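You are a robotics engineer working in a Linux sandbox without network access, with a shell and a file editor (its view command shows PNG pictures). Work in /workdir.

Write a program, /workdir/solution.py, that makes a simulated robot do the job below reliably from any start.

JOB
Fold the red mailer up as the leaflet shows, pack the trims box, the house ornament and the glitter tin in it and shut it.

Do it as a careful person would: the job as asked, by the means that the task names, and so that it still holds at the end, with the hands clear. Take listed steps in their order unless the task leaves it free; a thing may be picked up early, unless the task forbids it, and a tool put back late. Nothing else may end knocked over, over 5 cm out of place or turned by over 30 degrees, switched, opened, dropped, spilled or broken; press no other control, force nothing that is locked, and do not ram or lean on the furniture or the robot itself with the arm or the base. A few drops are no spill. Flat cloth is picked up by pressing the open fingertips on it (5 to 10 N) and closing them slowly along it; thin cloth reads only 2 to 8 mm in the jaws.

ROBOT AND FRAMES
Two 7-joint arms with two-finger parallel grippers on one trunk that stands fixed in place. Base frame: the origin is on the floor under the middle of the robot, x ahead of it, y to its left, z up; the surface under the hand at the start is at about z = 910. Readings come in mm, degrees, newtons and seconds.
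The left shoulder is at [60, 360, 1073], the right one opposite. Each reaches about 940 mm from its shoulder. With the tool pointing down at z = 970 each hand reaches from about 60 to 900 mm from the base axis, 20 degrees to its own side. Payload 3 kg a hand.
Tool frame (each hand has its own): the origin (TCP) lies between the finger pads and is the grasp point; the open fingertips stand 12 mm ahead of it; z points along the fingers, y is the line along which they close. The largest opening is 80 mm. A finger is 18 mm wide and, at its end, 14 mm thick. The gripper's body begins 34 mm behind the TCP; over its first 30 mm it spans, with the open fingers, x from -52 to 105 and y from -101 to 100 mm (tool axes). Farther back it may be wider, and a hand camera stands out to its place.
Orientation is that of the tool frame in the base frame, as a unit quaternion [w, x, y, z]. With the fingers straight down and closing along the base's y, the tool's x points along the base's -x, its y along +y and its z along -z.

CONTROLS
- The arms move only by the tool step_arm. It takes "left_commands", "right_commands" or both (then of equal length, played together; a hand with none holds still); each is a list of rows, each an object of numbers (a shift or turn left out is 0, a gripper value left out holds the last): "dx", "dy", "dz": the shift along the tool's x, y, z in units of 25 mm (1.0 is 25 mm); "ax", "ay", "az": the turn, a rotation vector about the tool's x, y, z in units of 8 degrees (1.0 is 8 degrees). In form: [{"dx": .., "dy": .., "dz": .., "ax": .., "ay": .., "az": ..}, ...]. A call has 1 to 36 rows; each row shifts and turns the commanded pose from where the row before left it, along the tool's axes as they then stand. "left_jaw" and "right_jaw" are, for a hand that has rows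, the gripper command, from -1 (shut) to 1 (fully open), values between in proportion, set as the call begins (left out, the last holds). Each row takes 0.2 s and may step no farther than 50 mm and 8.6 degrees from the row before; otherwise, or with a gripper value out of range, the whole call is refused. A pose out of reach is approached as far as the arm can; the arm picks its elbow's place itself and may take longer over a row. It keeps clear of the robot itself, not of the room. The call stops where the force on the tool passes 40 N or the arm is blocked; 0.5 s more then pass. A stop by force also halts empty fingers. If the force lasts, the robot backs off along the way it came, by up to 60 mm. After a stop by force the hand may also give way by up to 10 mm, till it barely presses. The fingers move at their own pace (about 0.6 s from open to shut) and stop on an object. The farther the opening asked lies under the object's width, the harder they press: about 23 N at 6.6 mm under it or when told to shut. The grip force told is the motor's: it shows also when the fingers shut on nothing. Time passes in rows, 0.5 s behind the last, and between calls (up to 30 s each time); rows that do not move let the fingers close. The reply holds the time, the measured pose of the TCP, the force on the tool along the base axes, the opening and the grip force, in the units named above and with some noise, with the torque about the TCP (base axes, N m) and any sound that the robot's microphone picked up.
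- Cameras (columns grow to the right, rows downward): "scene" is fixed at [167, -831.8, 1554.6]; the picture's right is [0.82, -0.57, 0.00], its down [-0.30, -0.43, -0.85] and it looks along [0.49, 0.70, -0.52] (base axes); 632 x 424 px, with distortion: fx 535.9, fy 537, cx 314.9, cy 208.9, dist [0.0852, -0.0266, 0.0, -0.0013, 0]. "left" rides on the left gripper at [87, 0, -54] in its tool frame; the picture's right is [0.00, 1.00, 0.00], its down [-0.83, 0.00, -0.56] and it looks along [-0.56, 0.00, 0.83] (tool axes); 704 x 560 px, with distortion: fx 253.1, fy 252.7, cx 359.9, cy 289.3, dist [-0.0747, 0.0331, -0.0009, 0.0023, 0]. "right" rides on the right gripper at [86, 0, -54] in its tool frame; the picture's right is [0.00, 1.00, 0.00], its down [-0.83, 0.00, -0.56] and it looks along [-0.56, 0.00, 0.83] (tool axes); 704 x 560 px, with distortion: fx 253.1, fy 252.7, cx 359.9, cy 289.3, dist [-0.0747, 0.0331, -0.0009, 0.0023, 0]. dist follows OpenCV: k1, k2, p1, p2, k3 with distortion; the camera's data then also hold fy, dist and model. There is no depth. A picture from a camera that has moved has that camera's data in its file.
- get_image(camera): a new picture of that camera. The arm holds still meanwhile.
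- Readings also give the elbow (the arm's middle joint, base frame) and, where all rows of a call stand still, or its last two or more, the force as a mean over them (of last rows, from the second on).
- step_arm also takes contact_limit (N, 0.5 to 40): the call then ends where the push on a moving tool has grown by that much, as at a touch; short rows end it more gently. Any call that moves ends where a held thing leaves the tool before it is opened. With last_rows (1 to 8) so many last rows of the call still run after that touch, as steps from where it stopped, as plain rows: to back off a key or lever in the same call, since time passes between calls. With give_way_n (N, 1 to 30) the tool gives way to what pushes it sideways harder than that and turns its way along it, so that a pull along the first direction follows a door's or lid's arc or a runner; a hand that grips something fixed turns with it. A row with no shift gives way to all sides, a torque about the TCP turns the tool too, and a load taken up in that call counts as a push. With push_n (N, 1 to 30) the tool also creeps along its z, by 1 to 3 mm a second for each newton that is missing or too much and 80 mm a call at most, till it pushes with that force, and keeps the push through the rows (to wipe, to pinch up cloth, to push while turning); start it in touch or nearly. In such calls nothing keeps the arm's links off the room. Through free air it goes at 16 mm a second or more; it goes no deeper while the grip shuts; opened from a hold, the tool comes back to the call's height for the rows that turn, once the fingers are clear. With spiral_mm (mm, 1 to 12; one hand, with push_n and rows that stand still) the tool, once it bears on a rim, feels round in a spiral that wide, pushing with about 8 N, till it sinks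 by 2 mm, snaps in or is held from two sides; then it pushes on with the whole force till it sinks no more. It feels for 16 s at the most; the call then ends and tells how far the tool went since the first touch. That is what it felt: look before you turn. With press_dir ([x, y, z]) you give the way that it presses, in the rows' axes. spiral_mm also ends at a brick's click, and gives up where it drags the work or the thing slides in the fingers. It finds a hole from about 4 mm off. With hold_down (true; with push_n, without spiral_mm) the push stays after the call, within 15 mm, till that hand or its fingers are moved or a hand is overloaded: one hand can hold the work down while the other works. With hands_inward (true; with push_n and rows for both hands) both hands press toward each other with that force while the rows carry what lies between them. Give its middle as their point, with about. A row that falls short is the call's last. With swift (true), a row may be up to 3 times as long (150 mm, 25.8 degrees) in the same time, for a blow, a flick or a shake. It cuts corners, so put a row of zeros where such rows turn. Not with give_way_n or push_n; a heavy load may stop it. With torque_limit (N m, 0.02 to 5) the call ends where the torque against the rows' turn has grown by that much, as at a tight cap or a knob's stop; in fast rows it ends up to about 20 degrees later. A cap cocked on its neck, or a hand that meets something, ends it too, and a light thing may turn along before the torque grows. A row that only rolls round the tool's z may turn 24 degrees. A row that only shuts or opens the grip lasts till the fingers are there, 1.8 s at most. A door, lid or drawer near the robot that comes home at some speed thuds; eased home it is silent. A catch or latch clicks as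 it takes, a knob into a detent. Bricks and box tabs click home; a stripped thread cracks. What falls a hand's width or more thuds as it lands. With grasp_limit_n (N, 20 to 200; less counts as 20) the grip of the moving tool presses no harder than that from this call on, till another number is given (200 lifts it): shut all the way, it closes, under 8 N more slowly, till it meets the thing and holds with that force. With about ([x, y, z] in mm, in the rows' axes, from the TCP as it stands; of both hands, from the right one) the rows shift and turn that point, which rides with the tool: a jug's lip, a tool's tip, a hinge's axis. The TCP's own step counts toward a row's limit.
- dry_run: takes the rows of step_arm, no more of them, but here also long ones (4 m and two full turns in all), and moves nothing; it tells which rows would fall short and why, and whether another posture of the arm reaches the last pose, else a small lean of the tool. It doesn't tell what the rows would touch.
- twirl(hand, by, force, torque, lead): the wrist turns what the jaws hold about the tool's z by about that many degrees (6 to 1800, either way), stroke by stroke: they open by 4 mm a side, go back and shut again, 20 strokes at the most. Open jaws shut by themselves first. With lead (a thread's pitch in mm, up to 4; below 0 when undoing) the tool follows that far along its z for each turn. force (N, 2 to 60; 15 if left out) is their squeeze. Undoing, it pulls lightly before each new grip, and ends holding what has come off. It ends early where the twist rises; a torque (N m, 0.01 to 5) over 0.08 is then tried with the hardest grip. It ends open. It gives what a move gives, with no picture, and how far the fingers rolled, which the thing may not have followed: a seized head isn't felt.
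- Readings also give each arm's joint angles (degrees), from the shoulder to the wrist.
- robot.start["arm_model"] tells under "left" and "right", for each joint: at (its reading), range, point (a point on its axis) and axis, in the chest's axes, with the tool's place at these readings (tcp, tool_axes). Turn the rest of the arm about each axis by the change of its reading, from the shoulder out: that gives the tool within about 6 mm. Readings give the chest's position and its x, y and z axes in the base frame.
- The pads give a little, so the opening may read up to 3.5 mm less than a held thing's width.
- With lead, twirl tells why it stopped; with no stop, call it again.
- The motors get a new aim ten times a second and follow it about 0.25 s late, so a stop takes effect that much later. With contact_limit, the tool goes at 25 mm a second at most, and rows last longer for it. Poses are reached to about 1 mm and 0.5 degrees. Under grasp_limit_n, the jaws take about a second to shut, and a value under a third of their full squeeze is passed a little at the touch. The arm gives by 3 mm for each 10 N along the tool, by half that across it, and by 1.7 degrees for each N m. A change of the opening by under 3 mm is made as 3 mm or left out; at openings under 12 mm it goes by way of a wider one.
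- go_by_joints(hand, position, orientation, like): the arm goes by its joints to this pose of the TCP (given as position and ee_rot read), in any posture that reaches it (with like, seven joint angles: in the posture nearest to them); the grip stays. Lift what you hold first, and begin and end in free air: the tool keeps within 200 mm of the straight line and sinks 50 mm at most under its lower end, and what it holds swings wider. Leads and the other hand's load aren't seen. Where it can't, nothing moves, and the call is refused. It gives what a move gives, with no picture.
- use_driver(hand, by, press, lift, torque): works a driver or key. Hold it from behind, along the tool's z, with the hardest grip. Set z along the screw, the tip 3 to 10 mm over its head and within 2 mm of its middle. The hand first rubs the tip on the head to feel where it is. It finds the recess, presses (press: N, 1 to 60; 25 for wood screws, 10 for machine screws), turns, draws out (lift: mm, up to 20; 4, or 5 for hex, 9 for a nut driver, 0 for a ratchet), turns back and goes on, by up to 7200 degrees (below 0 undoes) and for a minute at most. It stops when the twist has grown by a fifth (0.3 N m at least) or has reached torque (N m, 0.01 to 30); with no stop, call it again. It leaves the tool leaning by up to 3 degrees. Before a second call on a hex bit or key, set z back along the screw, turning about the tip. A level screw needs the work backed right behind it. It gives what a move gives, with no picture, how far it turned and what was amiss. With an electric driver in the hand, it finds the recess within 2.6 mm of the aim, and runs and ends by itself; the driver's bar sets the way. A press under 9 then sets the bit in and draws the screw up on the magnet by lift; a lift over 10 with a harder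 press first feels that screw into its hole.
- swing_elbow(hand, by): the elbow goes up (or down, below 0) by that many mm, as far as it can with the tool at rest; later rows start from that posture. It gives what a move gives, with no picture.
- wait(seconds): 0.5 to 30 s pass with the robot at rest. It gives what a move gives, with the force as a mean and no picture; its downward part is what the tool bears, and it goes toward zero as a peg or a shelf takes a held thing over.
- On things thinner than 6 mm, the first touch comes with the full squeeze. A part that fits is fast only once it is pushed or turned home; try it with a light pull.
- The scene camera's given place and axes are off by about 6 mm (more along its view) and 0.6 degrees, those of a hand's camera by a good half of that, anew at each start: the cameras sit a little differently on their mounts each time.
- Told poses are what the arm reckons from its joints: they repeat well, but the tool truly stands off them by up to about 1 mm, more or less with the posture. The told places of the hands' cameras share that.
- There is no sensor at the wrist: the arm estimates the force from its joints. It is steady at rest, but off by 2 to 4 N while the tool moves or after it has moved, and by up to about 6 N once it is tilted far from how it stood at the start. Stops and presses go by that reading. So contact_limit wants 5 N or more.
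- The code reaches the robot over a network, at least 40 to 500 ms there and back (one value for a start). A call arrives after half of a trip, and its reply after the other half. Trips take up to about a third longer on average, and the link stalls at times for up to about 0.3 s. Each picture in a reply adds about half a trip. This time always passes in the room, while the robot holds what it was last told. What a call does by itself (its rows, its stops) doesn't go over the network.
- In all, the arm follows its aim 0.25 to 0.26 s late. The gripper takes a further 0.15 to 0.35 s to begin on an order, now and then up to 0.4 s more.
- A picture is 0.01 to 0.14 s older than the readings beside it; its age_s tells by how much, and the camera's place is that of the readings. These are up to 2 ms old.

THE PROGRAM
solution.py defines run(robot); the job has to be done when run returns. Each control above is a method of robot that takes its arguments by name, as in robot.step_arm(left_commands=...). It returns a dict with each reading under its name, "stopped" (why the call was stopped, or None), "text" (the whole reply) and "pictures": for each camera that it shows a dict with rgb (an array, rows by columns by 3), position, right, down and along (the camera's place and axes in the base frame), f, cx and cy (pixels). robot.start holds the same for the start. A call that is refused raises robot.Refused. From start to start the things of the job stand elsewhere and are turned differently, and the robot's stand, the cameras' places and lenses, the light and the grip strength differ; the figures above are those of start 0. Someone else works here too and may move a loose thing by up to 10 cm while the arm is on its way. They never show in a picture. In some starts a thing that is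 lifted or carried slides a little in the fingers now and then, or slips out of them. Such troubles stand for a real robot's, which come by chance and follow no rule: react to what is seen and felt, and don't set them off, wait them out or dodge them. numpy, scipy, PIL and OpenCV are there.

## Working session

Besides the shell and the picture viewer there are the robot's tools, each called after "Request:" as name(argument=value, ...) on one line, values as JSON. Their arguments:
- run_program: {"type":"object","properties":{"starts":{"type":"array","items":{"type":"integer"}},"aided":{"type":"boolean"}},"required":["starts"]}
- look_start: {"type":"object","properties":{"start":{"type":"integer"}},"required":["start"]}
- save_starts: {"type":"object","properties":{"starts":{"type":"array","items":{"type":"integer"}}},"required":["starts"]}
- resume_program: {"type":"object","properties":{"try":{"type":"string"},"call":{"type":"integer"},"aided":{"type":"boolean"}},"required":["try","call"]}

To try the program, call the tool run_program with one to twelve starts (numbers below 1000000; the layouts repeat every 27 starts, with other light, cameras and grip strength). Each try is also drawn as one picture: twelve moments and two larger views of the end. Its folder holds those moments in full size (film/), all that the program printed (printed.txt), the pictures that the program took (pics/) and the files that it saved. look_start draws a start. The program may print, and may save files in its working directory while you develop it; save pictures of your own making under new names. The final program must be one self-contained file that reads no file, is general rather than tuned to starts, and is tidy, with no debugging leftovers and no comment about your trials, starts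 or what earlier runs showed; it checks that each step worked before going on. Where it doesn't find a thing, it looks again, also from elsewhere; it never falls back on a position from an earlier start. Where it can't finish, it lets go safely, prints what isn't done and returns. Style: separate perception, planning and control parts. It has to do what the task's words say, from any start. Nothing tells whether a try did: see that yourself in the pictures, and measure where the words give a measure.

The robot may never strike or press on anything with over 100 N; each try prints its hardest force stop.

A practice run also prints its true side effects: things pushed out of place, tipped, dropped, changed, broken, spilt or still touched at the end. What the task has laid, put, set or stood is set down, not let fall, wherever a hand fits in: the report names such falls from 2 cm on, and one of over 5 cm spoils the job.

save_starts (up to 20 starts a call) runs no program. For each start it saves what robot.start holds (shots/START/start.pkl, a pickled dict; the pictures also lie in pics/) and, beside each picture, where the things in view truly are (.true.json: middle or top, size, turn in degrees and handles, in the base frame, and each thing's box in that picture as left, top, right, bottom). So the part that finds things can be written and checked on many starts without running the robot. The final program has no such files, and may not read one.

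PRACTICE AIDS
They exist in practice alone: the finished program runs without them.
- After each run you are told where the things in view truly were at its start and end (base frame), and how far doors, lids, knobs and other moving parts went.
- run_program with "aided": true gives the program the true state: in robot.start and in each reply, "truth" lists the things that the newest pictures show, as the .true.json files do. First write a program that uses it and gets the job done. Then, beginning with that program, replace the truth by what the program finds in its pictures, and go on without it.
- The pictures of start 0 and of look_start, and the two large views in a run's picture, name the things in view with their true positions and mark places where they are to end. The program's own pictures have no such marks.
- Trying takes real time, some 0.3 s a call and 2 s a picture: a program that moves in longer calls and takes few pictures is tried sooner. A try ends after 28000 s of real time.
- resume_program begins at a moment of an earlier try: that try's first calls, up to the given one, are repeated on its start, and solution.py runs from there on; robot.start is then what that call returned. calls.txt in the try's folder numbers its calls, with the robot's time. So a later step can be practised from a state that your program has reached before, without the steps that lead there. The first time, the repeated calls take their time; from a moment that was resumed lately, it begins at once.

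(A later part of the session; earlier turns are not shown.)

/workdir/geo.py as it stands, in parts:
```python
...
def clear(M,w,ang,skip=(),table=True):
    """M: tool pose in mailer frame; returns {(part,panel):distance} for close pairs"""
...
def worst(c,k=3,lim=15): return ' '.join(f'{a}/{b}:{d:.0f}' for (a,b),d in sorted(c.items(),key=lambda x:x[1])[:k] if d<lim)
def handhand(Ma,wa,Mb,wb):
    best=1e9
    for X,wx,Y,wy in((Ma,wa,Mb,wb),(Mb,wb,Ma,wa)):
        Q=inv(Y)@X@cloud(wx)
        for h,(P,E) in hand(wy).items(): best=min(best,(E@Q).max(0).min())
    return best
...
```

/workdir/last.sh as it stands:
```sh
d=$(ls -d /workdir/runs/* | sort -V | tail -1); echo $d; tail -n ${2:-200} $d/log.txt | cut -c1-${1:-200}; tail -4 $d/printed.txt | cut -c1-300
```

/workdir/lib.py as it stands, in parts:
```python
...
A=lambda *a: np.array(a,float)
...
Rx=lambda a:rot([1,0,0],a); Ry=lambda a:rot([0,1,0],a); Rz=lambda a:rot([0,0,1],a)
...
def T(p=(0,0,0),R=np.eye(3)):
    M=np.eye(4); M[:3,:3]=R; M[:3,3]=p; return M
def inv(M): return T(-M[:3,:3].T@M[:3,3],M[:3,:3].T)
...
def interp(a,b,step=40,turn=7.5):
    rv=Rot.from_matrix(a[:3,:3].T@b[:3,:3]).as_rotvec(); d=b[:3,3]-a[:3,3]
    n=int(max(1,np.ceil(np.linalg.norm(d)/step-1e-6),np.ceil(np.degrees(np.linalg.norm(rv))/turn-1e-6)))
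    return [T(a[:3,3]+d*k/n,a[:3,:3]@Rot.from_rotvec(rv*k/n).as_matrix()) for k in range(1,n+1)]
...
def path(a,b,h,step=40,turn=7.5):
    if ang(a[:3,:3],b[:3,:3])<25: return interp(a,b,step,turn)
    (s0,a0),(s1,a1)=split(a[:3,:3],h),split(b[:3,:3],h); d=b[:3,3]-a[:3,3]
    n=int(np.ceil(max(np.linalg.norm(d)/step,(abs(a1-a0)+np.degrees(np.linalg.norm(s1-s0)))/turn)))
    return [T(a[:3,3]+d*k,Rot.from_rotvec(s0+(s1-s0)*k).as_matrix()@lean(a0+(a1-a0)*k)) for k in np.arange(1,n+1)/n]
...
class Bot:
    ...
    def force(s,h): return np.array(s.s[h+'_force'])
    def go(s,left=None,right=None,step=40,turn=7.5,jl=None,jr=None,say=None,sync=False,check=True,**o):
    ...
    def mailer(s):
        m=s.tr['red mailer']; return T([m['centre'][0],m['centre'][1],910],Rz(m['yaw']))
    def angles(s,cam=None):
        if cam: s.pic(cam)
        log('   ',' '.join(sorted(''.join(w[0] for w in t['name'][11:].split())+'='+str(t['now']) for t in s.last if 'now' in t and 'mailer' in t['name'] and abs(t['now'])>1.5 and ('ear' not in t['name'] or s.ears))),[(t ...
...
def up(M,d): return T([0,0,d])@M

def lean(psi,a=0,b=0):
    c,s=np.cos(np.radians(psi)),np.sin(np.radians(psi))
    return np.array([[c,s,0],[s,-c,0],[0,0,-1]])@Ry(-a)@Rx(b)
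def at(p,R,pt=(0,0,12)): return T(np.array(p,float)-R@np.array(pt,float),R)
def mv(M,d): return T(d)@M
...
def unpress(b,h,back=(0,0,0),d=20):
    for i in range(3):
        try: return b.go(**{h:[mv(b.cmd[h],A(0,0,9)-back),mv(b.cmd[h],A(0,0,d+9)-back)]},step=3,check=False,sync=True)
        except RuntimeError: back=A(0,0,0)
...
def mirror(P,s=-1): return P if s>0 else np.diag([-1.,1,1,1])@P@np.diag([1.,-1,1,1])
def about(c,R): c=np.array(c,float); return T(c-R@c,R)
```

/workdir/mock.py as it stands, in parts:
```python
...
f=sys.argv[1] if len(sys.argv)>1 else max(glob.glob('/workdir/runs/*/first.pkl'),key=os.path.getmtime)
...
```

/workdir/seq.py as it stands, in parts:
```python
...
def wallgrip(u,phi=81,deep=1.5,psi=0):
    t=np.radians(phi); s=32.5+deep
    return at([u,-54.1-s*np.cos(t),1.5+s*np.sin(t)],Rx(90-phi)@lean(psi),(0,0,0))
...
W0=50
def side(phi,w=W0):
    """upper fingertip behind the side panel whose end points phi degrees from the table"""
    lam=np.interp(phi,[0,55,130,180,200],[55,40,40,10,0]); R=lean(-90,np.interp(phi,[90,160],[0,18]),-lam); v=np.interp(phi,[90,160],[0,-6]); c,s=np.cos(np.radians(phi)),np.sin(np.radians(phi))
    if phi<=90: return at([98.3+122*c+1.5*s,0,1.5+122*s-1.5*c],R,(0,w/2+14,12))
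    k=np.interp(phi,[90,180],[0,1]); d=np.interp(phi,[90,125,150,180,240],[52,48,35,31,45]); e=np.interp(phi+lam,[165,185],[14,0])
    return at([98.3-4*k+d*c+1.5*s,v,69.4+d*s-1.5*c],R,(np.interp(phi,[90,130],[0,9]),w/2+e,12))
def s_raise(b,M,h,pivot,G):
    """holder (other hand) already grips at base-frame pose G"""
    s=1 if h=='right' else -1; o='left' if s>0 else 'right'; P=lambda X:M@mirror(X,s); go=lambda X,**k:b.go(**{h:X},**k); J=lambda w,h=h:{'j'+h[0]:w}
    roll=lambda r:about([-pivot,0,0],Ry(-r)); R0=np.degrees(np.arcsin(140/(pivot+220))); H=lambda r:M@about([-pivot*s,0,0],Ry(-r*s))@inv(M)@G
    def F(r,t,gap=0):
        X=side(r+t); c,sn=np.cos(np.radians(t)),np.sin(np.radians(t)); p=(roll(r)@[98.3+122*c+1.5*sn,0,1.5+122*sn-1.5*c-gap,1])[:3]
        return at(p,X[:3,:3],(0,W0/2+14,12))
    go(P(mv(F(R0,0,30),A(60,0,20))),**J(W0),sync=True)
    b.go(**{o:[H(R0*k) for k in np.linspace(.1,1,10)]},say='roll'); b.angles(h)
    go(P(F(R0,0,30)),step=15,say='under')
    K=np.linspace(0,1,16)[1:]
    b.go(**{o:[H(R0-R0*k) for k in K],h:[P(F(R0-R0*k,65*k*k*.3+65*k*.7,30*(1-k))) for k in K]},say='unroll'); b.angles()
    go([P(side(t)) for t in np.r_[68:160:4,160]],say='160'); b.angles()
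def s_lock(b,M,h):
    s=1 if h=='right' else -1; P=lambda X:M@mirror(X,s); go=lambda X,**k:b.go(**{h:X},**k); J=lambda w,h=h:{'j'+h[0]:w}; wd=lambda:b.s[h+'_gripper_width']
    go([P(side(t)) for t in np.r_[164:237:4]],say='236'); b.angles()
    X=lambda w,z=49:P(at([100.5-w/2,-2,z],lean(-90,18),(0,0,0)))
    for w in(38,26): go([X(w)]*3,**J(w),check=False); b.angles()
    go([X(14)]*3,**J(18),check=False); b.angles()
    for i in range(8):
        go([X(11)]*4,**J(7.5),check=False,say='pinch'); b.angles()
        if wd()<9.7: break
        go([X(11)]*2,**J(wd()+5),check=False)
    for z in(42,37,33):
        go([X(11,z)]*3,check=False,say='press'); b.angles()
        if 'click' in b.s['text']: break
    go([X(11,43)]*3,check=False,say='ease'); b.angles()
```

```bash
cd /workdir
sed -n 170,180p runs/044_start2/calls.txt; ls runs/044_start2/st0[23]*
python3 - <<'E'
s=open('seq.py').read()
s=s.replace("    go([P(side(t)) for t in np.r_[68:160:4,160]],say='160'); b.angles()\n","")
s+='''def grip(b,h,G):
    b.go(**{h:[up(G,70),G],'j'+h[0]:36},sync=True); b.go(**{h:[G]*4,'j'+h[0]:0},check=False,say='grip')
    if b.s[h+'_gripper_width']<1.5: raise RuntimeError('no grip')
def letgo(b,h,d=60,w=30):
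    b.go(**{h:[b.cmd[h]]*3,'j'+h[0]:w},check=False); b.go(**{h:b.cmd[h]@T([0,0,-d])})
def lidpush(t,r=205):
    a=np.radians(t); return at([-50,54.1+r*np.cos(a)+1.5*np.sin(a),1.5+r*np.sin(a)],lean(180),(0,-15,12))
def s_sides(b,M):
    L=lambda X:M@mirror(X); U=M[:3,0]
    G=M@wallgrip(50,79); grip(b,'right',G); unpress(b,'left',d=100); s_raise(b,M,'left',239,G)
    b.go(left=[L(side(t)) for t in np.r_[68:90:4,90]],say='90'); b.angles(); b.go(left=[L(side(t)) for t in np.r_[86:36:-6]]); b.go(left=[mv(b.cmd['left'],-U*60),mv(b.cmd['left'],-U*60+A(0,0,100))]); b.angles()
    letgo(b,'right'); b.go(right=mv(b.cmd['right'],U*150+A(0,0,40))); b.angles('right'); M=b.mailer()
    G=L(wallgrip(45,79)); grip(b,'left',G); s_raise(b,M,'right',100,G)
    b.go(left=M@about([0,-54.1,1.5],Rx(-11))@inv(M)@G,step=3,say='upright')
    b.go(right=[M@side(t) for t in np.r_[68:160:4,160]],say='160'); b.angles()
    letgo(b,'left'); b.go(left=[mv(b.cmd['left'],-U*40+A(0,0,180)),up(M@lidpush(42),120),M@lidpush(42)],jl=0); b.angles('left')
    b.go(left=[M@lidpush(t) for t in np.r_[45:95:3]],say='lid'); b.angles()
    s_lock(b,M,'right'); b.go(right=[b.cmd['right']]*3,jr=0,check=False); b.go(left=[up(b.cmd['left'],50),mv(b.cmd['left'],-U*250+A(0,0,50))],jl=W0); b.angles('right'); M=b.mailer()
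    b.go(left=[L(mv(side(32),A(50,0,100))),L(mv(side(32),A(50,0,10))),L(side(32))],say='under'); b.angles('left')
    b.go(left=[L(side(t)) for t in np.r_[36:160:4,160]],say='160'); b.angles()
    letgo(b,'right'); b.go(right=mv(b.cmd['right'],U*150+A(0,0,60)))
    s_lock(b,M,'left'); letgo(b,'left',120); b.angles('left')
'''
open('seq.py','w').write(s)
E
cat > solution.py <<'E'
import sys; sys.path.insert(0,'/workdir')
from seq import *
def run(robot):
    b=Bot(robot); M=T([594,121,910],Rz(-88.6)); s_sides(b,M)
E
python3 mock.py /workdir/runs/044_start2/st030.pkl
```

```text
170 290.3 s step_arm
171 290.7 s get_image
172 291.4 s dry_run
173 292.9 s step_arm
174 293.3 s get_image
175 301.7 s step_arm
176 302.8 s step_arm
177 303.3 s get_image
178 304.0 s dry_run
179 307.5 s step_arm
180 309.4 s step_arm
runs/044_start2/st020.pkl
runs/044_start2/st022.pkl
runs/044_start2/st024.pkl
runs/044_start2/st025.pkl
runs/044_start2/st027.pkl
runs/044_start2/st030.pkl
runs/044_start2/st032.pkl
runs/044_start2/st033.pkl
runs/044_start2/st036.pkl
runs/044_start2/st037.pkl
runs/044_start2/st039.pkl
call 25 left BAD rows [10, 11, 12, 13] [ 14.  65.  -0.  17.   0.  98. -75.] [ 815.5  174.9 1060.7]
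call 26 left BAD rows [1, 2, 3, 4] [ 17.  99.  -0.   6.   1. 169. -71.] [ 653.   172.  1128.2]
call 37 left BAD rows [0, 1, 2, 3] [  -3.   99.    0.    6.  -16.  174. -107.] [ 646.9  422.  1178.2]
call 38 left BAD rows [0, 1, 2, 3] [-25.  99.  -1.   6.  80. 135.  44.] [589.8 359.1 955. ]
call 39 left BAD rows [0, 1, 2, 3] [ -9.  99.  -5.   6.  65. 145.  59.] [594.6 214.7 996. ]
call 43 left BAD rows [0, 1, 2, 3] [  6.  99.  -6.   6.  21. 167.  33.] [591.2 214.4 957.9]
call 44 left BAD rows [0, 1, 2] [  9.  99.  -5.   6.  16. 168.  30.] [590.6 202.5 959. ]
call 45 left BAD rows [0, 1, 2] [ 11.  99.  -4.   6.  10. 169.  25.] [590.5 208.5 959. ]
call 46 left BAD rows [0, 1, 2] [ 12.  99.  -4.   6.   4. 169.  20.] [590.4 214.5 959. ]
call 47 left BAD rows [0, 1, 2, 3] [ 15.  99.  -3.   6.  -5. 169.  13.] [590.3 216.  959. ]
call 48 left BAD rows [0, 1, 2] [ 17.  99.  -2.   6. -13. 168.   7.] [590.3 216.  952. ]
call 49 left BAD rows [0, 1, 2] [ 19.  99.  -1.   6. -20. 167.   1.] [590.3 216.  947. ]
call 50 left BAD rows [0, 1, 2] [ 22.  99.   0.   6. -26. 165.  -4.] [590.3 216.  943. ]
call 51 left BAD rows [0, 1, 2] [ 24.  99.   1.   6. -32. 164.  -8.] [590.3 216.  953. ]
call 52 left BAD rows [0, 1, 2] [ 25.  99.   2.   6. -35. 163. -10.] [590.3 216.  953. ]
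call 53 left BAD rows [0, 1, 2] [ 26.  99.  -0.   6. -45. 170. -18.] [ 553.3  215.3 1067.1]
ok 53 calls
```

```bash
cd /workdir; python3 - <<'E'
s=open('seq.py').read()
s=s.replace("1.5+r*np.sin(a)],lean(180),(0,-15,12))","1.5+r*np.sin(a)],lean(180,0,np.interp(t,[45,90],[-28,-8])),(0,-15,12))")
s=s.replace("up(M@lidpush(42),120),M@lidpush(42)]","M@lidpush(75,260),M@lidpush(48,260),M@lidpush(48)]").replace("np.r_[45:95:3]],say='lid'","np.r_[50:93:3]],say='lid'")
open('seq.py','w').write(s)
from seq import *
print(lidpush(45))
E
python3 mock.py /workdir/runs/044_start2/st030.pkl | head -5
```

```text
[[ -1.    0.    0.  -50. ]
 [  0.    0.9   0.5 207.7]
 [  0.    0.5  -0.9 164.1]
 [  0.    0.    0.    1. ]]
ok 53 calls
```

Request:
resume_program(try="044_start2", call=174, aided=true)

```text
start 2: the program ran to its end; ended at 460 s after 90 calls; force stops 1, the hardest at 40 N; side effects: none; picture: runs/056_start2/film.png
truly, at the start (base frame, mm): red mailer middle [630.0, 126.0, 911.0], turned -92.0 degrees; trims box middle [798.0, -95.0, 919.0], turned 25.0 degrees; red mailer inside top [634.0, 126.0, 913.0], turned -92.0 degrees; house ornament middle [500.0, -160.0, 919.0], turned -166.0 degrees; glitter tin middle [640.0, -185.0, 919.0], turned -36.0 degrees; red door gable middle [502.0, -350.0, 975.0], turned -135.0 degrees; window wall middle [442.0, -290.0, 949.0], turned -135.0 degrees; window wall middle [472.0, -320.0, 949.0], turned -135.0 degrees; snowy tree middle [565.0, -257.0, 957.0], turned -90.0 degrees; blue window gable middle [531.0, -380.0, 975.0], turned -135.0 degrees; red mailer left front ear middle [546.0, 248.0, 911.0], turned to -0.0 degrees (shut 90.0, open 0.0); red mailer front wall middle [542.0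, 129.0, 911.0], turned to 0.0 degrees (shut 90.0, open 0.0); snowy tree middle [618.0, -310.0, 957.0], turned -90.0 degrees; red mailer left outer wall middle [633.0, 259.0, 911.0], turned to -0.0 degrees (shut 90.0, open 0.0); wall holder middle [487.0, -335.0, 919.0], turned -135.0 degrees; red mailer left wall top middle [634.0, 296.0, 911.0], turned to 0.0 degrees (shut 90.0, open 0.0)
truly, at the end (base frame, mm): red mailer middle [577.0, 115.0, 911.0], turned -88.0 degrees; trims box middle [798.0, -95.0, 919.0], turned 25.0 degrees; red mailer inside top [581.0, 115.0, 913.0], turned -88.0 degrees; house ornament middle [500.0, -160.0, 919.0], turned -166.0 degrees; glitter tin middle [640.0, -185.0, 919.0], turned -36.0 degrees; red mailer left lid wing middle [633.0, 230.0, 1032.0], turned to -2.5 degrees (shut 90.0, open 0.0); red mailer left front ear middle [541.0, 215.0, 945.0], turned to 75.0 degrees (shut 90.0, open 0.0); red mailer left back ear middle [607.0, 222.0, 945.0], turned to 62.7 degrees (shut 90.0, open 0.0); red mailer lid middle [636.0, 117.0, 1032.0], turned to 1.1 degrees (shut 90.0, open 0.0); red mailer right lid wing middle [640.0, 5.0, 1032.0], turned to 0.3 degrees (shut 90.0, open 0.0); red mailer tuck flap middle [637.0, 118.0, 1115.0], turned to 1.4 degrees (shut 90.0, open 0.0); red mailer left outer wall middle [572.0, 247.0, 918.0], turned to 11.7 degrees (shut 90.0, open 0.0); red mailer left wall top middle [571.0, 284.0, 926.0], turned to 0.5 degrees (shut 90.0, open 0.0); red mailer front wall middle [522.0, 113.0, 945.0], turned to 88.3 degrees (shut 90.0, open 0.0); red mailer right wall top middle [580.0, 20.0, 980.0], turned to 80.0 degrees (shut 90.0, open 0.0); red mailer left inner wall middle [569.0, 319.0, 934.0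], turned to 0.6 degrees (shut 90.0, open 0.0)
truly, parts that move: red mailer left front ear turns from 90 (shut) to 0 (open) degrees: -0 at the start, -9.6 to 131.9 on the way, 75 at the end; red mailer front wall turns from 90 (shut) to 0 (open) degrees: 0 at the start, 0 to 139.7 on the way, 88.3 at the end; red mailer left outer wall turns from 90 (shut) to 0 (open) degrees: -0 at the start, -7.8 to 84.6 on the way, 11.7 at the end; red mailer left wall top turns from 90 (shut) to 0 (open) degrees: 0 at the start, -0.6 to 7.2 on the way, 0.5 at the end; red mailer right front ear turns from 90 (shut) to 0 (open) degrees: -0 at the start, -9.6 to 128.1 on the way, 89.5 at the end; red mailer right outer wall turns from 90 (shut) to 0 (open) degrees: -0 at the start, -4.1 to 90.4 on the way, 89.6 at the end; red mailer right wall top turns from 90 (shut) to 0 (open) degrees: 0 at the start, -0.9 to 91.4 on the way, 80 at the end; red mailer back wall turns from 90 (shut) to 0 (open) degrees: -0 at the start, -0.3 to 87.2 on the way, 87.2 at the end
```

```bash
cd /workdir; bash last.sh 170 80
```

```text
/workdir/runs/056_start2
#3 t=300.2 grip r p[534.9  69.2 944.7] e[ 0.2 -0.3 -0.2] 0.2 F[ 0.4 -1.5  2.8] w2.8 
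#9 t=318.5 roll r p[ 535.3   49.4 1000.3] e[ 0.2 -0.5 -0.6] 0.3 F[0.4 3.1 0. ] w2.8 
    bw=63.4 fw=67.5 row=5.6 rwt=2.8 [([593.0, 112.0, 973.0], -89.0, 21)]
#12 t=321.5 under l p[587.7 363.2 998.6] e[-0.4  0.5 -0.7] 0.4 F[0.1 0.5 0.7] w49.7 
#14 t=325.9 unroll l p[ 588.9  310.  1004.5] e[-0.5  0.2 -1.1] 0.4 F[-1.9  1.2  0.5] w49.7 r p[535.3  69.4 944.8] e[ 0.6 -0.1 -0.1] 0.4 F[1.5 1.3 0.8] w2.8 
    fw=78.4 liw=6.4 llw=-2.7 low=59.3 lwt=7.2 [([595.0, 121.0, 912.0], -89.0, 0)]
#16 t=328.7 90 l p[ 590.5  259.2 1016.8] e[-0.1  0.9 -0.8] 0.4 F[-0.2 -0.2 -1. ] w49.7 
    fw=78.3 liw=6.3 llw=-2.7 low=84.6 lwt=7.0 [([595.0, 121.0, 912.0], -89.0, 0)]
    bw=63.7 fw=78.7 [([594.0, 122.0, 912.0], -89.0, 0)]
    low=40.2 [([594.0, 122.0, 911.0], -89.0, 0)]
#29 t=348.3 grip l p[533.1 166.1 944.9] e[0.5 0.2 0. ] 0.3 F[-1.7  1.   3.6] w2.8 
#33 t=357.0 roll l p[533.  186.3 964.3] e[ 0.7 -0.4 -1.1] 0.2 F[-1.7 -1.7 -0.9] w2.8 
    bw=64.6 fw=78.9 low=39.7 [([594.0, 131.0, 954.0], -89.0, 26)]
#36 t=360.1 under r p[ 598.3 -113.7 1001.1] e[ 0.2  0.5 -1.1] 0.3 F[-1.   2.6  0.2] w49.7 
#38 t=364.6 unroll l p[534.  166.  944.9] e[1.4 0.1 0. ] 0.7 F[-1.9  1.8  1.8] w2.8 r p[ 597.5  -66.5 1004.7] e[ 0.2  0.3 -0.9] 0.4 F[-0.2  1.1  0.3] w49.7 
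    fw=78.9 low=39.5 riw=6.6 row=59.5 rwt=7.3 [([596.0, 122.0, 912.0], -88.0, 0)]
#40 t=366.7 upright l p[539.9 166.1 945.6] e[0.8 0.1 0.1] 0.5 F[-3.5  1.8  2. ] w2.8 
#42 t=372.9 160 r p[597.7  28.4 996.2] e[-0.2  0.   0.2] 0.5 F[0.6 0.  2.4] w49.5 
    fw=89.5 low=31.7 riw=23.6 row=90.4 rwt=52.7 [([595.0, 121.0, 912.0], -89.0, 0)]
    bw=62.9 fw=83.6 llw=-2.6 riw=22.3 row=87.8 rwt=67.2 [([573.0, 119.0, 918.0], -87.0, 7)]
#50 t=386.1 lid l p[ 655.2  173.6 1131.6] e[0.5 0.5 1.3] 0.4 F[-0.4 -0.7  2.6] w0.0 
    bw=84.6 fw=83.2 l=5.3 llw=-2.6 riw=17.8 row=86.2 rwt=64.5 [([573.0, 120.0, 911.0], -86.0, 0)]
#52 t=391.3 236 r p[593.4  29.  957.4] e[-1.1  0.4 -0.5] 0.3 F[0.2 1.2 0.8] w49.9 
    bw=85.0 fw=83.5 l=4.6 llw=-2.6 riw=57.3 row=89.2 rwt=90.2 [([573.0, 120.0, 911.0], -86.0, 0)]
    bw=85.0 fw=83.7 l=4.5 llw=-2.6 riw=52.6 row=89.6 rwt=89.7 [([573.0, 121.0, 911.0], -86.0, 0)]
    bw=85.5 fw=83.9 l=4.0 llw=-2.6 riw=64.9 row=89.0 rwt=91.4 [([573.0, 122.0, 912.0], -86.0, 0)]
    bw=85.5 fw=83.9 l=3.4 llw=-2.6 riw=75.6 row=89.1 rwt=89.3 [([572.0, 119.0, 912.0], -85.0, 0)]
#56 t=398.4 pinch r p[592.8  27.8 958.6] e[-0.9  0.8 -0.4] 0.9 F[0.4 2.4 1.4] w16.3 
    bw=85.5 fw=83.8 l=3.5 llw=-2.6 riw=88.7 row=89.8 rwt=79.5 [([572.0, 119.0, 911.0], -86.0, 0)]
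#58 t=402.2 pinch r p[592.7  27.5 958.6] e[-1.   0.5 -0.4] 0.8 F[-0.1  0.4  1. ] w12.2 
    bw=85.5 fw=83.4 l=3.9 llw=-2.6 riw=104.6 row=90.3 rwt=69.9 [([572.0, 120.0, 912.0], -86.0, 0)]
#60 t=406.6 pinch r p[593.2  27.2 958. ] e[-0.5  0.2 -1. ] 0.3 F[-0.2  1.  -0.9] w9.4 
    bw=85.7 fw=83.2 l=4.6 llw=-2.6 riw=109.1 row=89.9 rwt=71.0 tf=1.6 [([575.0, 122.0, 912.0], -88.0, 0)]
#61 t=408.3 press r p[593.3  27.4 956.6] e[-0.4  0.4  4.6] 0.6 F[-1.9 -0.7 10.1] w9.7  heard: click, click
    bw=85.9 fw=83.2 l=4.5 llw=-2.6 riw=100.3 row=89.8 rwt=80.1 tf=1.6 [([575.0, 122.0, 911.0], -88.0, 0)]
#62 t=409.9 ease r p[593.4  27.5 956.6] e[-0.3  0.5  3.6] 0.4 F[-1.7 -0.5  8.3] w9.7 
    bw=86.7 fw=87.4 l=3.4 llw=-2.6 riw=100.2 row=90.0 rwt=80.1 tf=1.6 [([575.0, 122.0, 911.0], -88.0, 0)]
    bw=87.1 fw=87.6 riw=100.2 row=89.8 rwt=80.1 [([576.0, 123.0, 911.0], -88.0, 0)]
#68 t=421.8 under l p[567.5 360.9 954.3] e[-0.2 -0.1 -0.7] 0.5 F[-0.4 -0.2  0.9] w49.7 
    bw=87.1 fw=87.6 low=12.1 riw=100.2 row=89.7 rwt=80.2 [([576.0, 123.0, 911.0], -88.0, 0)]
#71 t=430.4 160 l p[576.1 216.9 996. ] e[ 1.1  0.2 -0. ] 0.5 F[-1.9  1.9  0.9] w49.7 
    llw=-2.5 low=12.1 riw=100.1 row=89.7 rwt=80.2 [([576.0, 123.0, 911.0], -88.0, 0)]
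#78 t=442.3 236 l p[572.6 216.1 957.7] e[ 1.  -0.2 -0.2] 0.4 F[-0.4 -1.8  1.7] w49.7 
    bw=87.1 fw=87.7 llw=-2.5 low=12.1 rwt=80.0 [([576.0, 123.0, 911.0], -88.0, 0)]
    bw=87.1 fw=87.7 llw=-2.5 low=12.1 rwt=80.0 [([576.0, 119.0, 911.0], -88.0, 0)]
    bw=87.1 fw=87.7 llw=-2.5 low=12.0 rwt=80.0 [([577.0, 118.0, 911.0], -88.0, 0)]
    bw=87.1 fw=87.7 llw=-2.5 low=12.0 rwt=80.0 [([576.0, 118.0, 911.0], -88.0, 0)]
#82 t=448.7 pinch l p[571.2 217.6 958.8] e[ 0.5 -0.3 -0.2] 0.4 F[-0.8  0.1  0.2] w7.4 
    bw=87.1 fw=87.8 llw=-2.5 low=12.0 rwt=80.0 [([577.0, 117.0, 911.0], -88.0, 0)]
#83 t=450.3 press l p[571.3 217.6 951.4] e[ 0.6 -0.3 -0.6] 0.4 F[-2.8  0.2  2.2] w7.4 
    bw=87.1 fw=87.8 llw=-2.5 low=12.0 rwt=80.0 [([577.0, 117.0, 911.0], -88.0, 0)]
#84 t=451.9 press l p[571.4 217.6 946.6] e[ 0.7 -0.3 -0.4] 0.4 F[-1.1  2.1  1. ] w7.4 
    bw=87.1 fw=87.8 llw=-2.5 low=12.0 rwt=80.0 [([577.0, 116.0, 911.0], -88.0, 0)]
#85 t=453.4 press l p[571.9 217.3 946.2] e[ 1.2 -0.6  3.2] 0.6 F[-2.1  3.2  8.8] w7.4 
    bw=87.2 fw=88.3 llw=-2.5 low=11.8 rwt=80.0 [([577.0, 116.0, 911.0], -88.0, 0)]
#86 t=455.0 ease l p[571.7 217.4 952.1] e[ 1.  -0.5 -0.9] 0.5 F[-2.1  1.4 -0.5] w7.4 
    bw=87.2 fw=88.3 llw=-2.5 low=11.7 rwt=80.0 [([577.0, 115.0, 911.0], -88.0, 0)]
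    fw=88.3 llw=-2.5 low=11.7 rwt=80.0 [([577.0, 115.0, 911.0], -88.0, 0)]
```

```bash
cd /workdir; python3 - <<'E'
s=open('seq.py').read()
s=s.replace('''    for z in(42,37,33):
        go([X(11,z)]*3,check=False,say='press'); b.angles()
        if 'click' in b.s['text']: break
''','''    z=42
    while z>28:
        go([X(11,z)]*3,check=False,say='press'); b.angles(); f=b.force(h)[2]
        if f>22: break
        z-=min(6,(27-f)/2.2)
''')
i=s.index('def lidpush'); j=s.index('def s_sides')
s=s[:i]+'''def prop(t,w=None):
    """left hand: front finger under the left panel at t degrees, rear finger behind the wing (back wall at w)"""
    a=np.radians(t); r,z=99.8+122*np.cos(a),1.5+122*np.sin(a); v=131 if w is None else min(131,55.6+(z-1.5)/np.tan(np.radians(w)))
    return at([-r,v-40,z],lean(180,np.interp(t,[32,70],[50,28])),(-9,0,12))
'''+s[j:]
s=s.replace("grip(b,'right',G); unpress(b,'left',d=100);","unpress(b,'left',d=100); grip(b,'right',G);")
i=s.index("    letgo(b,'left'); b.go(left=[mv("); j=s.index("    s_lock(b,M,'right')")
s=s[:i]+'''    letgo(b,'left'); b.go(left=[mv(b.cmd['left'],-U*60+A(0,0,50)),M@mv(prop(28),A(-50,-40,80)),M@mv(prop(28),A(-40,0,15)),M@prop(28)],jl=80); b.angles('left')
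    b.go(left=[M@prop(t) for t in np.r_[32:83:5]],say='prop'); b.angles()
    b.go(left=[M@prop(82,w) for w in np.r_[60:94:3]],say='lid'); b.angles()
'''+s[j:]
s=s.replace("b.go(left=[up(b.cmd['left'],50),mv(b.cmd['left'],-U*250+A(0,0,50))],jl=W0)","b.go(left=mv(b.cmd['left'],-U*150+A(0,0,20)))")
s=s.replace("L(side(32))],say='under')","L(side(32))],jl=W0,say='under')").replace("mv(side(32),A(50,0,100))","mv(side(32),A(70,0,60))")
open('seq.py','w').write(s)
E
cat > t2.py <<'E'
from geo import *
from seq import *
for t,w in((28,None),(40,None),(60,None),(70,None),(82,None),(82,70),(82,80),(82,91)):
    c=clear(prop(t,w),80,dict(fw=85,bw=w or 62,low=max(t,40),row=90,rwt=55,riw=15)); print(t,w,worst(c,4,25),'| hh %.0f %.0f'%(handhand(prop(t,w),80,side(160),50),handhand(prop(t,w),80,side(200),50)))
E
python3 t2.py
cat > solution.py <<'E'
import sys; sys.path.insert(0,'/workdir')
import seq
from seq import *
def run(robot):
    b=Bot(robot); M=T([595,121,910],Rz(-89))
    src=open('/workdir/seq.py').read(); i=src.index("    letgo(b,'left'); b.go(left=[mv(")
    g=dict(vars(seq)); exec("def f(b,M):\n    L=lambda X:M@mirror(X); U=M[:3,0]\n"+src[i:],g); g['f'](b,M)
E
python3 mock.py /workdir/runs/056_start2/st042.pkl | head -5
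```

```text
28 None cam/table:15 f-b/liw:25 f-/liw:25 | hh 178 152
40 None f-/liw:-2 f-b/liw:1 | hh 159 137
60 None f-/liw:-0 f-b/liw:1 f+/llw:16 f+b/llw:20 | hh 137 114
70 None f-/liw:-0 f-b/liw:3 f+b/llw:6 f+/llw:7 | hh 122 102
82 None f-/liw:0 f+b/llw:3 f+/llw:3 f-b/liw:5 | hh 101 77
82 70 f+b/llw:-7 f+/llw:-4 f-/liw:0 f-b/liw:6 | hh 105 77
82 80 f+b/llw:-4 f+/llw:-2 f-/liw:0 f-b/liw:6 | hh 108 77
82 91 f+/llw:-0 f-/liw:0 f+b/llw:0 f+/liw:4 | hh 100 77
ok 32 calls
```

```bash
cd /workdir; ls; cat solution.py; cat lib.py
```

```text
__pycache__
dv.py
geo.py
last.sh
lib.py
mock.py
mont.py
pics
runs
seq.py
shots
solution.py
start0
t1.py
t2.py
view
import sys; sys.path.insert(0,'/workdir')
import seq
from seq import *
def run(robot):
    b=Bot(robot); M=T([595,121,910],Rz(-89))
    src=open('/workdir/seq.py').read(); i=src.index("    letgo(b,'left'); b.go(left=[mv(")
    g=dict(vars(seq)); exec("def f(b,M):\n    L=lambda X:M@mirror(X); U=M[:3,0]\n"+src[i:],g); g['f'](b,M)
import numpy as np, time, json, pickle, os, sys
from scipy.spatial.transform import Rotation as Rot
np.set_printoptions(precision=1,suppress=True,linewidth=200)
A=lambda *a: np.array(a,float)
def q2R(q): return Rot.from_quat([q[1],q[2],q[3],q[0]]).as_matrix()
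def rot(axis,deg): 
    axis=np.asarray(axis,float); return Rot.from_rotvec(axis/np.linalg.norm(axis)*np.radians(deg)).as_matrix()
Rx=lambda a:rot([1,0,0],a); Ry=lambda a:rot([0,1,0],a); Rz=lambda a:rot([0,0,1],a)
DOWN=np.diag([-1.,1,-1])
def T(p=(0,0,0),R=np.eye(3)):
    M=np.eye(4); M[:3,:3]=R; M[:3,3]=p; return M
def inv(M): return T(-M[:3,:3].T@M[:3,3],M[:3,:3].T)
def ang(Ra,Rb): return np.degrees(np.linalg.norm(Rot.from_matrix(Ra.T@Rb).as_rotvec()))
def interp(a,b,step=40,turn=7.5):
    rv=Rot.from_matrix(a[:3,:3].T@b[:3,:3]).as_rotvec(); d=b[:3,3]-a[:3,3]
    n=int(max(1,np.ceil(np.linalg.norm(d)/step-1e-6),np.ceil(np.degrees(np.linalg.norm(rv))/turn-1e-6)))
    return [T(a[:3,3]+d*k/n,a[:3,:3]@Rot.from_rotvec(rv*k/n).as_matrix()) for k in range(1,n+1)]
def split(R,h):
    """lean (rotation vector) and azimuth of the camera, unwrapped into the wrist's range"""
    z=R[:,2]; ax=np.cross([0,0,-1.],z); n=np.linalg.norm(ax); sw=ax/max(n,1e-9)*np.arctan2(n,-z[2])
    x=Rot.from_rotvec(-sw).apply(R[:,0]); az=np.degrees(np.arctan2(x[1],x[0])); lo=(-70 if h=='left' else -290)-60*z[1]
    return sw,(az-lo)%360+lo
def path(a,b,h,step=40,turn=7.5):
    if ang(a[:3,:3],b[:3,:3])<25: return interp(a,b,step,turn)
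    (s0,a0),(s1,a1)=split(a[:3,:3],h),split(b[:3,:3],h); d=b[:3,3]-a[:3,3]
    n=int(np.ceil(max(np.linalg.norm(d)/step,(abs(a1-a0)+np.degrees(np.linalg.norm(s1-s0)))/turn)))
    return [T(a[:3,3]+d*k,Rot.from_rotvec(s0+(s1-s0)*k).as_matrix()@lean(a0+(a1-a0)*k)) for k in np.arange(1,n+1)/n]
def row(a,b):
    d=a[:3,:3].T@(b[:3,3]-a[:3,3])/25; r=np.degrees(Rot.from_matrix(a[:3,:3].T@b[:3,:3]).as_rotvec())/8
    return dict(zip(['dx','dy','dz','ax','ay','az'],map(float,np.r_[d,r])))
_log=[]
def log(*a):
    if not _log: _log.append(open('log.txt','w'))
    print(*a,file=_log[0],flush=True)
class Bot:
    def __init__(s,robot):
        s.r=robot; s.s=robot.start; s.cmd={h:s.pose(h) for h in ('left','right')}; s.tr={}; s.ears=False; s.note(s.s); s.n=0; s.save('first')
    def note(s,r):
        for t in r.get('truth') or []: s.tr[t['name']]=t
        s.last=r.get('truth') or []
    def save(s,n): pickle.dump({**{k:v for k,v in s.s.items() if k!='pictures'},'truth':list(s.tr.values())},open(n+'.pkl','wb'))
    def pose(s,h): return T(s.s[h+'_position'],q2R(s.s[h+'_ee_rot']))
    def force(s,h): return np.array(s.s[h+'_force'])
    def go(s,left=None,right=None,step=40,turn=7.5,jl=None,jr=None,say=None,sync=False,check=True,**o):
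        P={}
        for h,w in (('left',left),('right',right)):
            if w is None: continue
            if isinstance(w,np.ndarray) and w.ndim==2: w=[w]
            cur=s.cmd[h]; P[h]=[]
            for x in w: P[h]+=path(cur,x,h,step,turn); cur=x
        n=max(map(len,P.values()))
        for h in P: P[h]+= [P[h][-1]]*(n-len(P[h]))
        for i in range(0,n,36):
            kw=dict(o)
            for h in P:
                seq=[s.cmd[h]]+P[h][i:i+36]; kw[h+'_commands']=[row(a,b) for a,b in zip(seq,seq[1:])]; s.cmd[h]=seq[-1]
            if check:
                d=s.r.dry_run(**{k:v for k,v in kw.items() if k.endswith('_commands')}); s.n+=1
                if d['text']!='every row is in reach': log('DRY',say,d['text'])
                if d['text']!='every row is in reach': raise RuntimeError('reach')
            if jl is not None: kw['left_jaw']=jl/40-1
            if jr is not None: kw['right_jaw']=jr/40-1
            s.s=s.r.step_arm(**kw); s.note(s.s); s.n+=1; s.save('st%03d'%s.n)
            extra=[l for l in s.s['text'].split('\n') if not l.startswith(('stops so','t:','left_','right_','chest','left joints','right joints','truth'))]
            if say is not None or s.s['stopped'] or extra:
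                log(f"#{s.n} t={s.s['t']} {say}",*[f"{h[0]} p{s.pose(h)[:3,3]} e{s.pose(h)[:3,3]-s.cmd[h][:3,3]} {ang(s.pose(h)[:3,:3],s.cmd[h][:3,:3]):.1f} F{s.force(h)} w{s.s[h+'_gripper_width']}" for h in P],'STOP' if s.s['stopped'] else '',*[e[:140] for e in extra if 'by as much as was asked' not in e])
            if s.s['stopped'] or sync:
                for h in P: s.cmd[h]=s.pose(h)
                if s.s['stopped'] and 'contact_limit' not in o and 'held thing' not in s.s['stopped']: raise RuntimeError(s.s['stopped'])
                if s.s['stopped']: break
        return s.s['stopped']
    def pic(s,cam):
        r=s.r.get_image(camera=cam); s.note(r); s.n+=1; return r['pictures'][cam]
    def mailer(s):
        m=s.tr['red mailer']; return T([m['centre'][0],m['centre'][1],910],Rz(m['yaw']))
    def angles(s,cam=None):
        if cam: s.pic(cam)
        log('   ',' '.join(sorted(''.join(w[0] for w in t['name'][11:].split())+'='+str(t['now']) for t in s.last if 'now' in t and 'mailer' in t['name'] and abs(t['now'])>1.5 and ('ear' not in t['name'] or s.ears))),[(t['centre'],t['yaw'],t['tilt']) for t in s.last if t['name']=='red mailer'])
def tool(tip,z,x,at=(0,0,12)):
    """tool pose with point `at` (tool frame) at tip, z along z, x near x"""
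    z=np.array(z,float); z/=np.linalg.norm(z); x=np.array(x,float); x-=z*(x@z); x/=np.linalg.norm(x)
    R=np.c_[x,np.cross(z,x),z]; return T(np.array(tip,float)-R@np.array(at,float),R)
def up(M,d): return T([0,0,d])@M

def lean(psi,a=0,b=0):
    c,s=np.cos(np.radians(psi)),np.sin(np.radians(psi))
    return np.array([[c,s,0],[s,-c,0],[0,0,-1]])@Ry(-a)@Rx(b)
def at(p,R,pt=(0,0,12)): return T(np.array(p,float)-R@np.array(pt,float),R)
def mv(M,d): return T(d)@M
def pdir(H,d): return [float(x) for x in H[:3,:3].T@np.array(d,float)]
def press(b,h,H,n=28,jaw=None,high=50):
    b.go(**{h:[up(H,high),up(H,3)]},**({'j'+h[0]:jaw} if jaw is not None else {}))
    o=dict(push_n=n,press_dir=pdir(H,[0,0,-1]),hold_down=True,check=False)
    b.go(**{h:[b.cmd[h]]*6},**o)
    f=b.force(h)[:2]
    b.go(**{h:[mv(b.cmd[h],np.r_[f*.3,0])]*2},say='press',**o)
    return np.r_[f*.3,0]
def unpress(b,h,back=(0,0,0),d=20):
    for i in range(3):
        try: return b.go(**{h:[mv(b.cmd[h],A(0,0,9)-back),mv(b.cmd[h],A(0,0,d+9)-back)]},step=3,check=False,sync=True)
        except RuntimeError: back=A(0,0,0)
def touch(b,h,d=A(0,0,-1),depth=10,lim=7):
    b.go(**{h:mv(b.cmd[h],d*depth)},step=1,contact_limit=lim,check=False)
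    return b.pose(h)
def bite(b,h,P,inward,path,n=8,normal=None,sink=.5):
    """P: pose with the pad 4 mm off the edge, on the table; path: (inward, up) offsets. returns dz, edge offset"""
    b.go(**{h:[up(P,20),up(P,4)]}); C=touch(b,h); dz=C[2,3]-P[2,3]; P=up(P,dz)
    b.go(**{h:[P]*2},check=False)
    o=dict(push_n=n,press_dir=pdir(P,inward if normal is None else normal),check=False)
    b.go(**{h:[up(P,-sink*min(1,k/6)) for k in range(1,11)]},**o); log(inv(P)@b.pose(h)@[0,0,0,1]); E=b.pose(h); d0=(E-P)[:3,3]@inward; f0=b.force(h)
    b.go(**{h:[mv(P,A(0,0,z-sink)+inward*f) for f,z in path]},**o); d1=(b.pose(h)-P)[:3,3]@inward-path[-1][0]
    log('bite dz %.1f edge %.1f top %.1f'%(dz,d0,d1),f0,b.force(h)); b.angles()
    b.go(**{h:[mv(b.cmd[h],-inward*(path[-1][0]+12))]},step=3,check=False,sync=True); b.angles()
    b.go(**{h:mv(P,inward*(min(d0,d1)-5))},step=8,check=False)
    return dz,d0-4,d1-4
def swing(L,angles): return [(L-L*np.cos(np.radians(t)),L*np.sin(np.radians(t))) for t in angles]
def mirror(P,s=-1): return P if s>0 else np.diag([-1.,1,1,1])@P@np.diag([1.,-1,1,1])
def about(c,R): c=np.array(c,float); return T(c-R@c,R)
```

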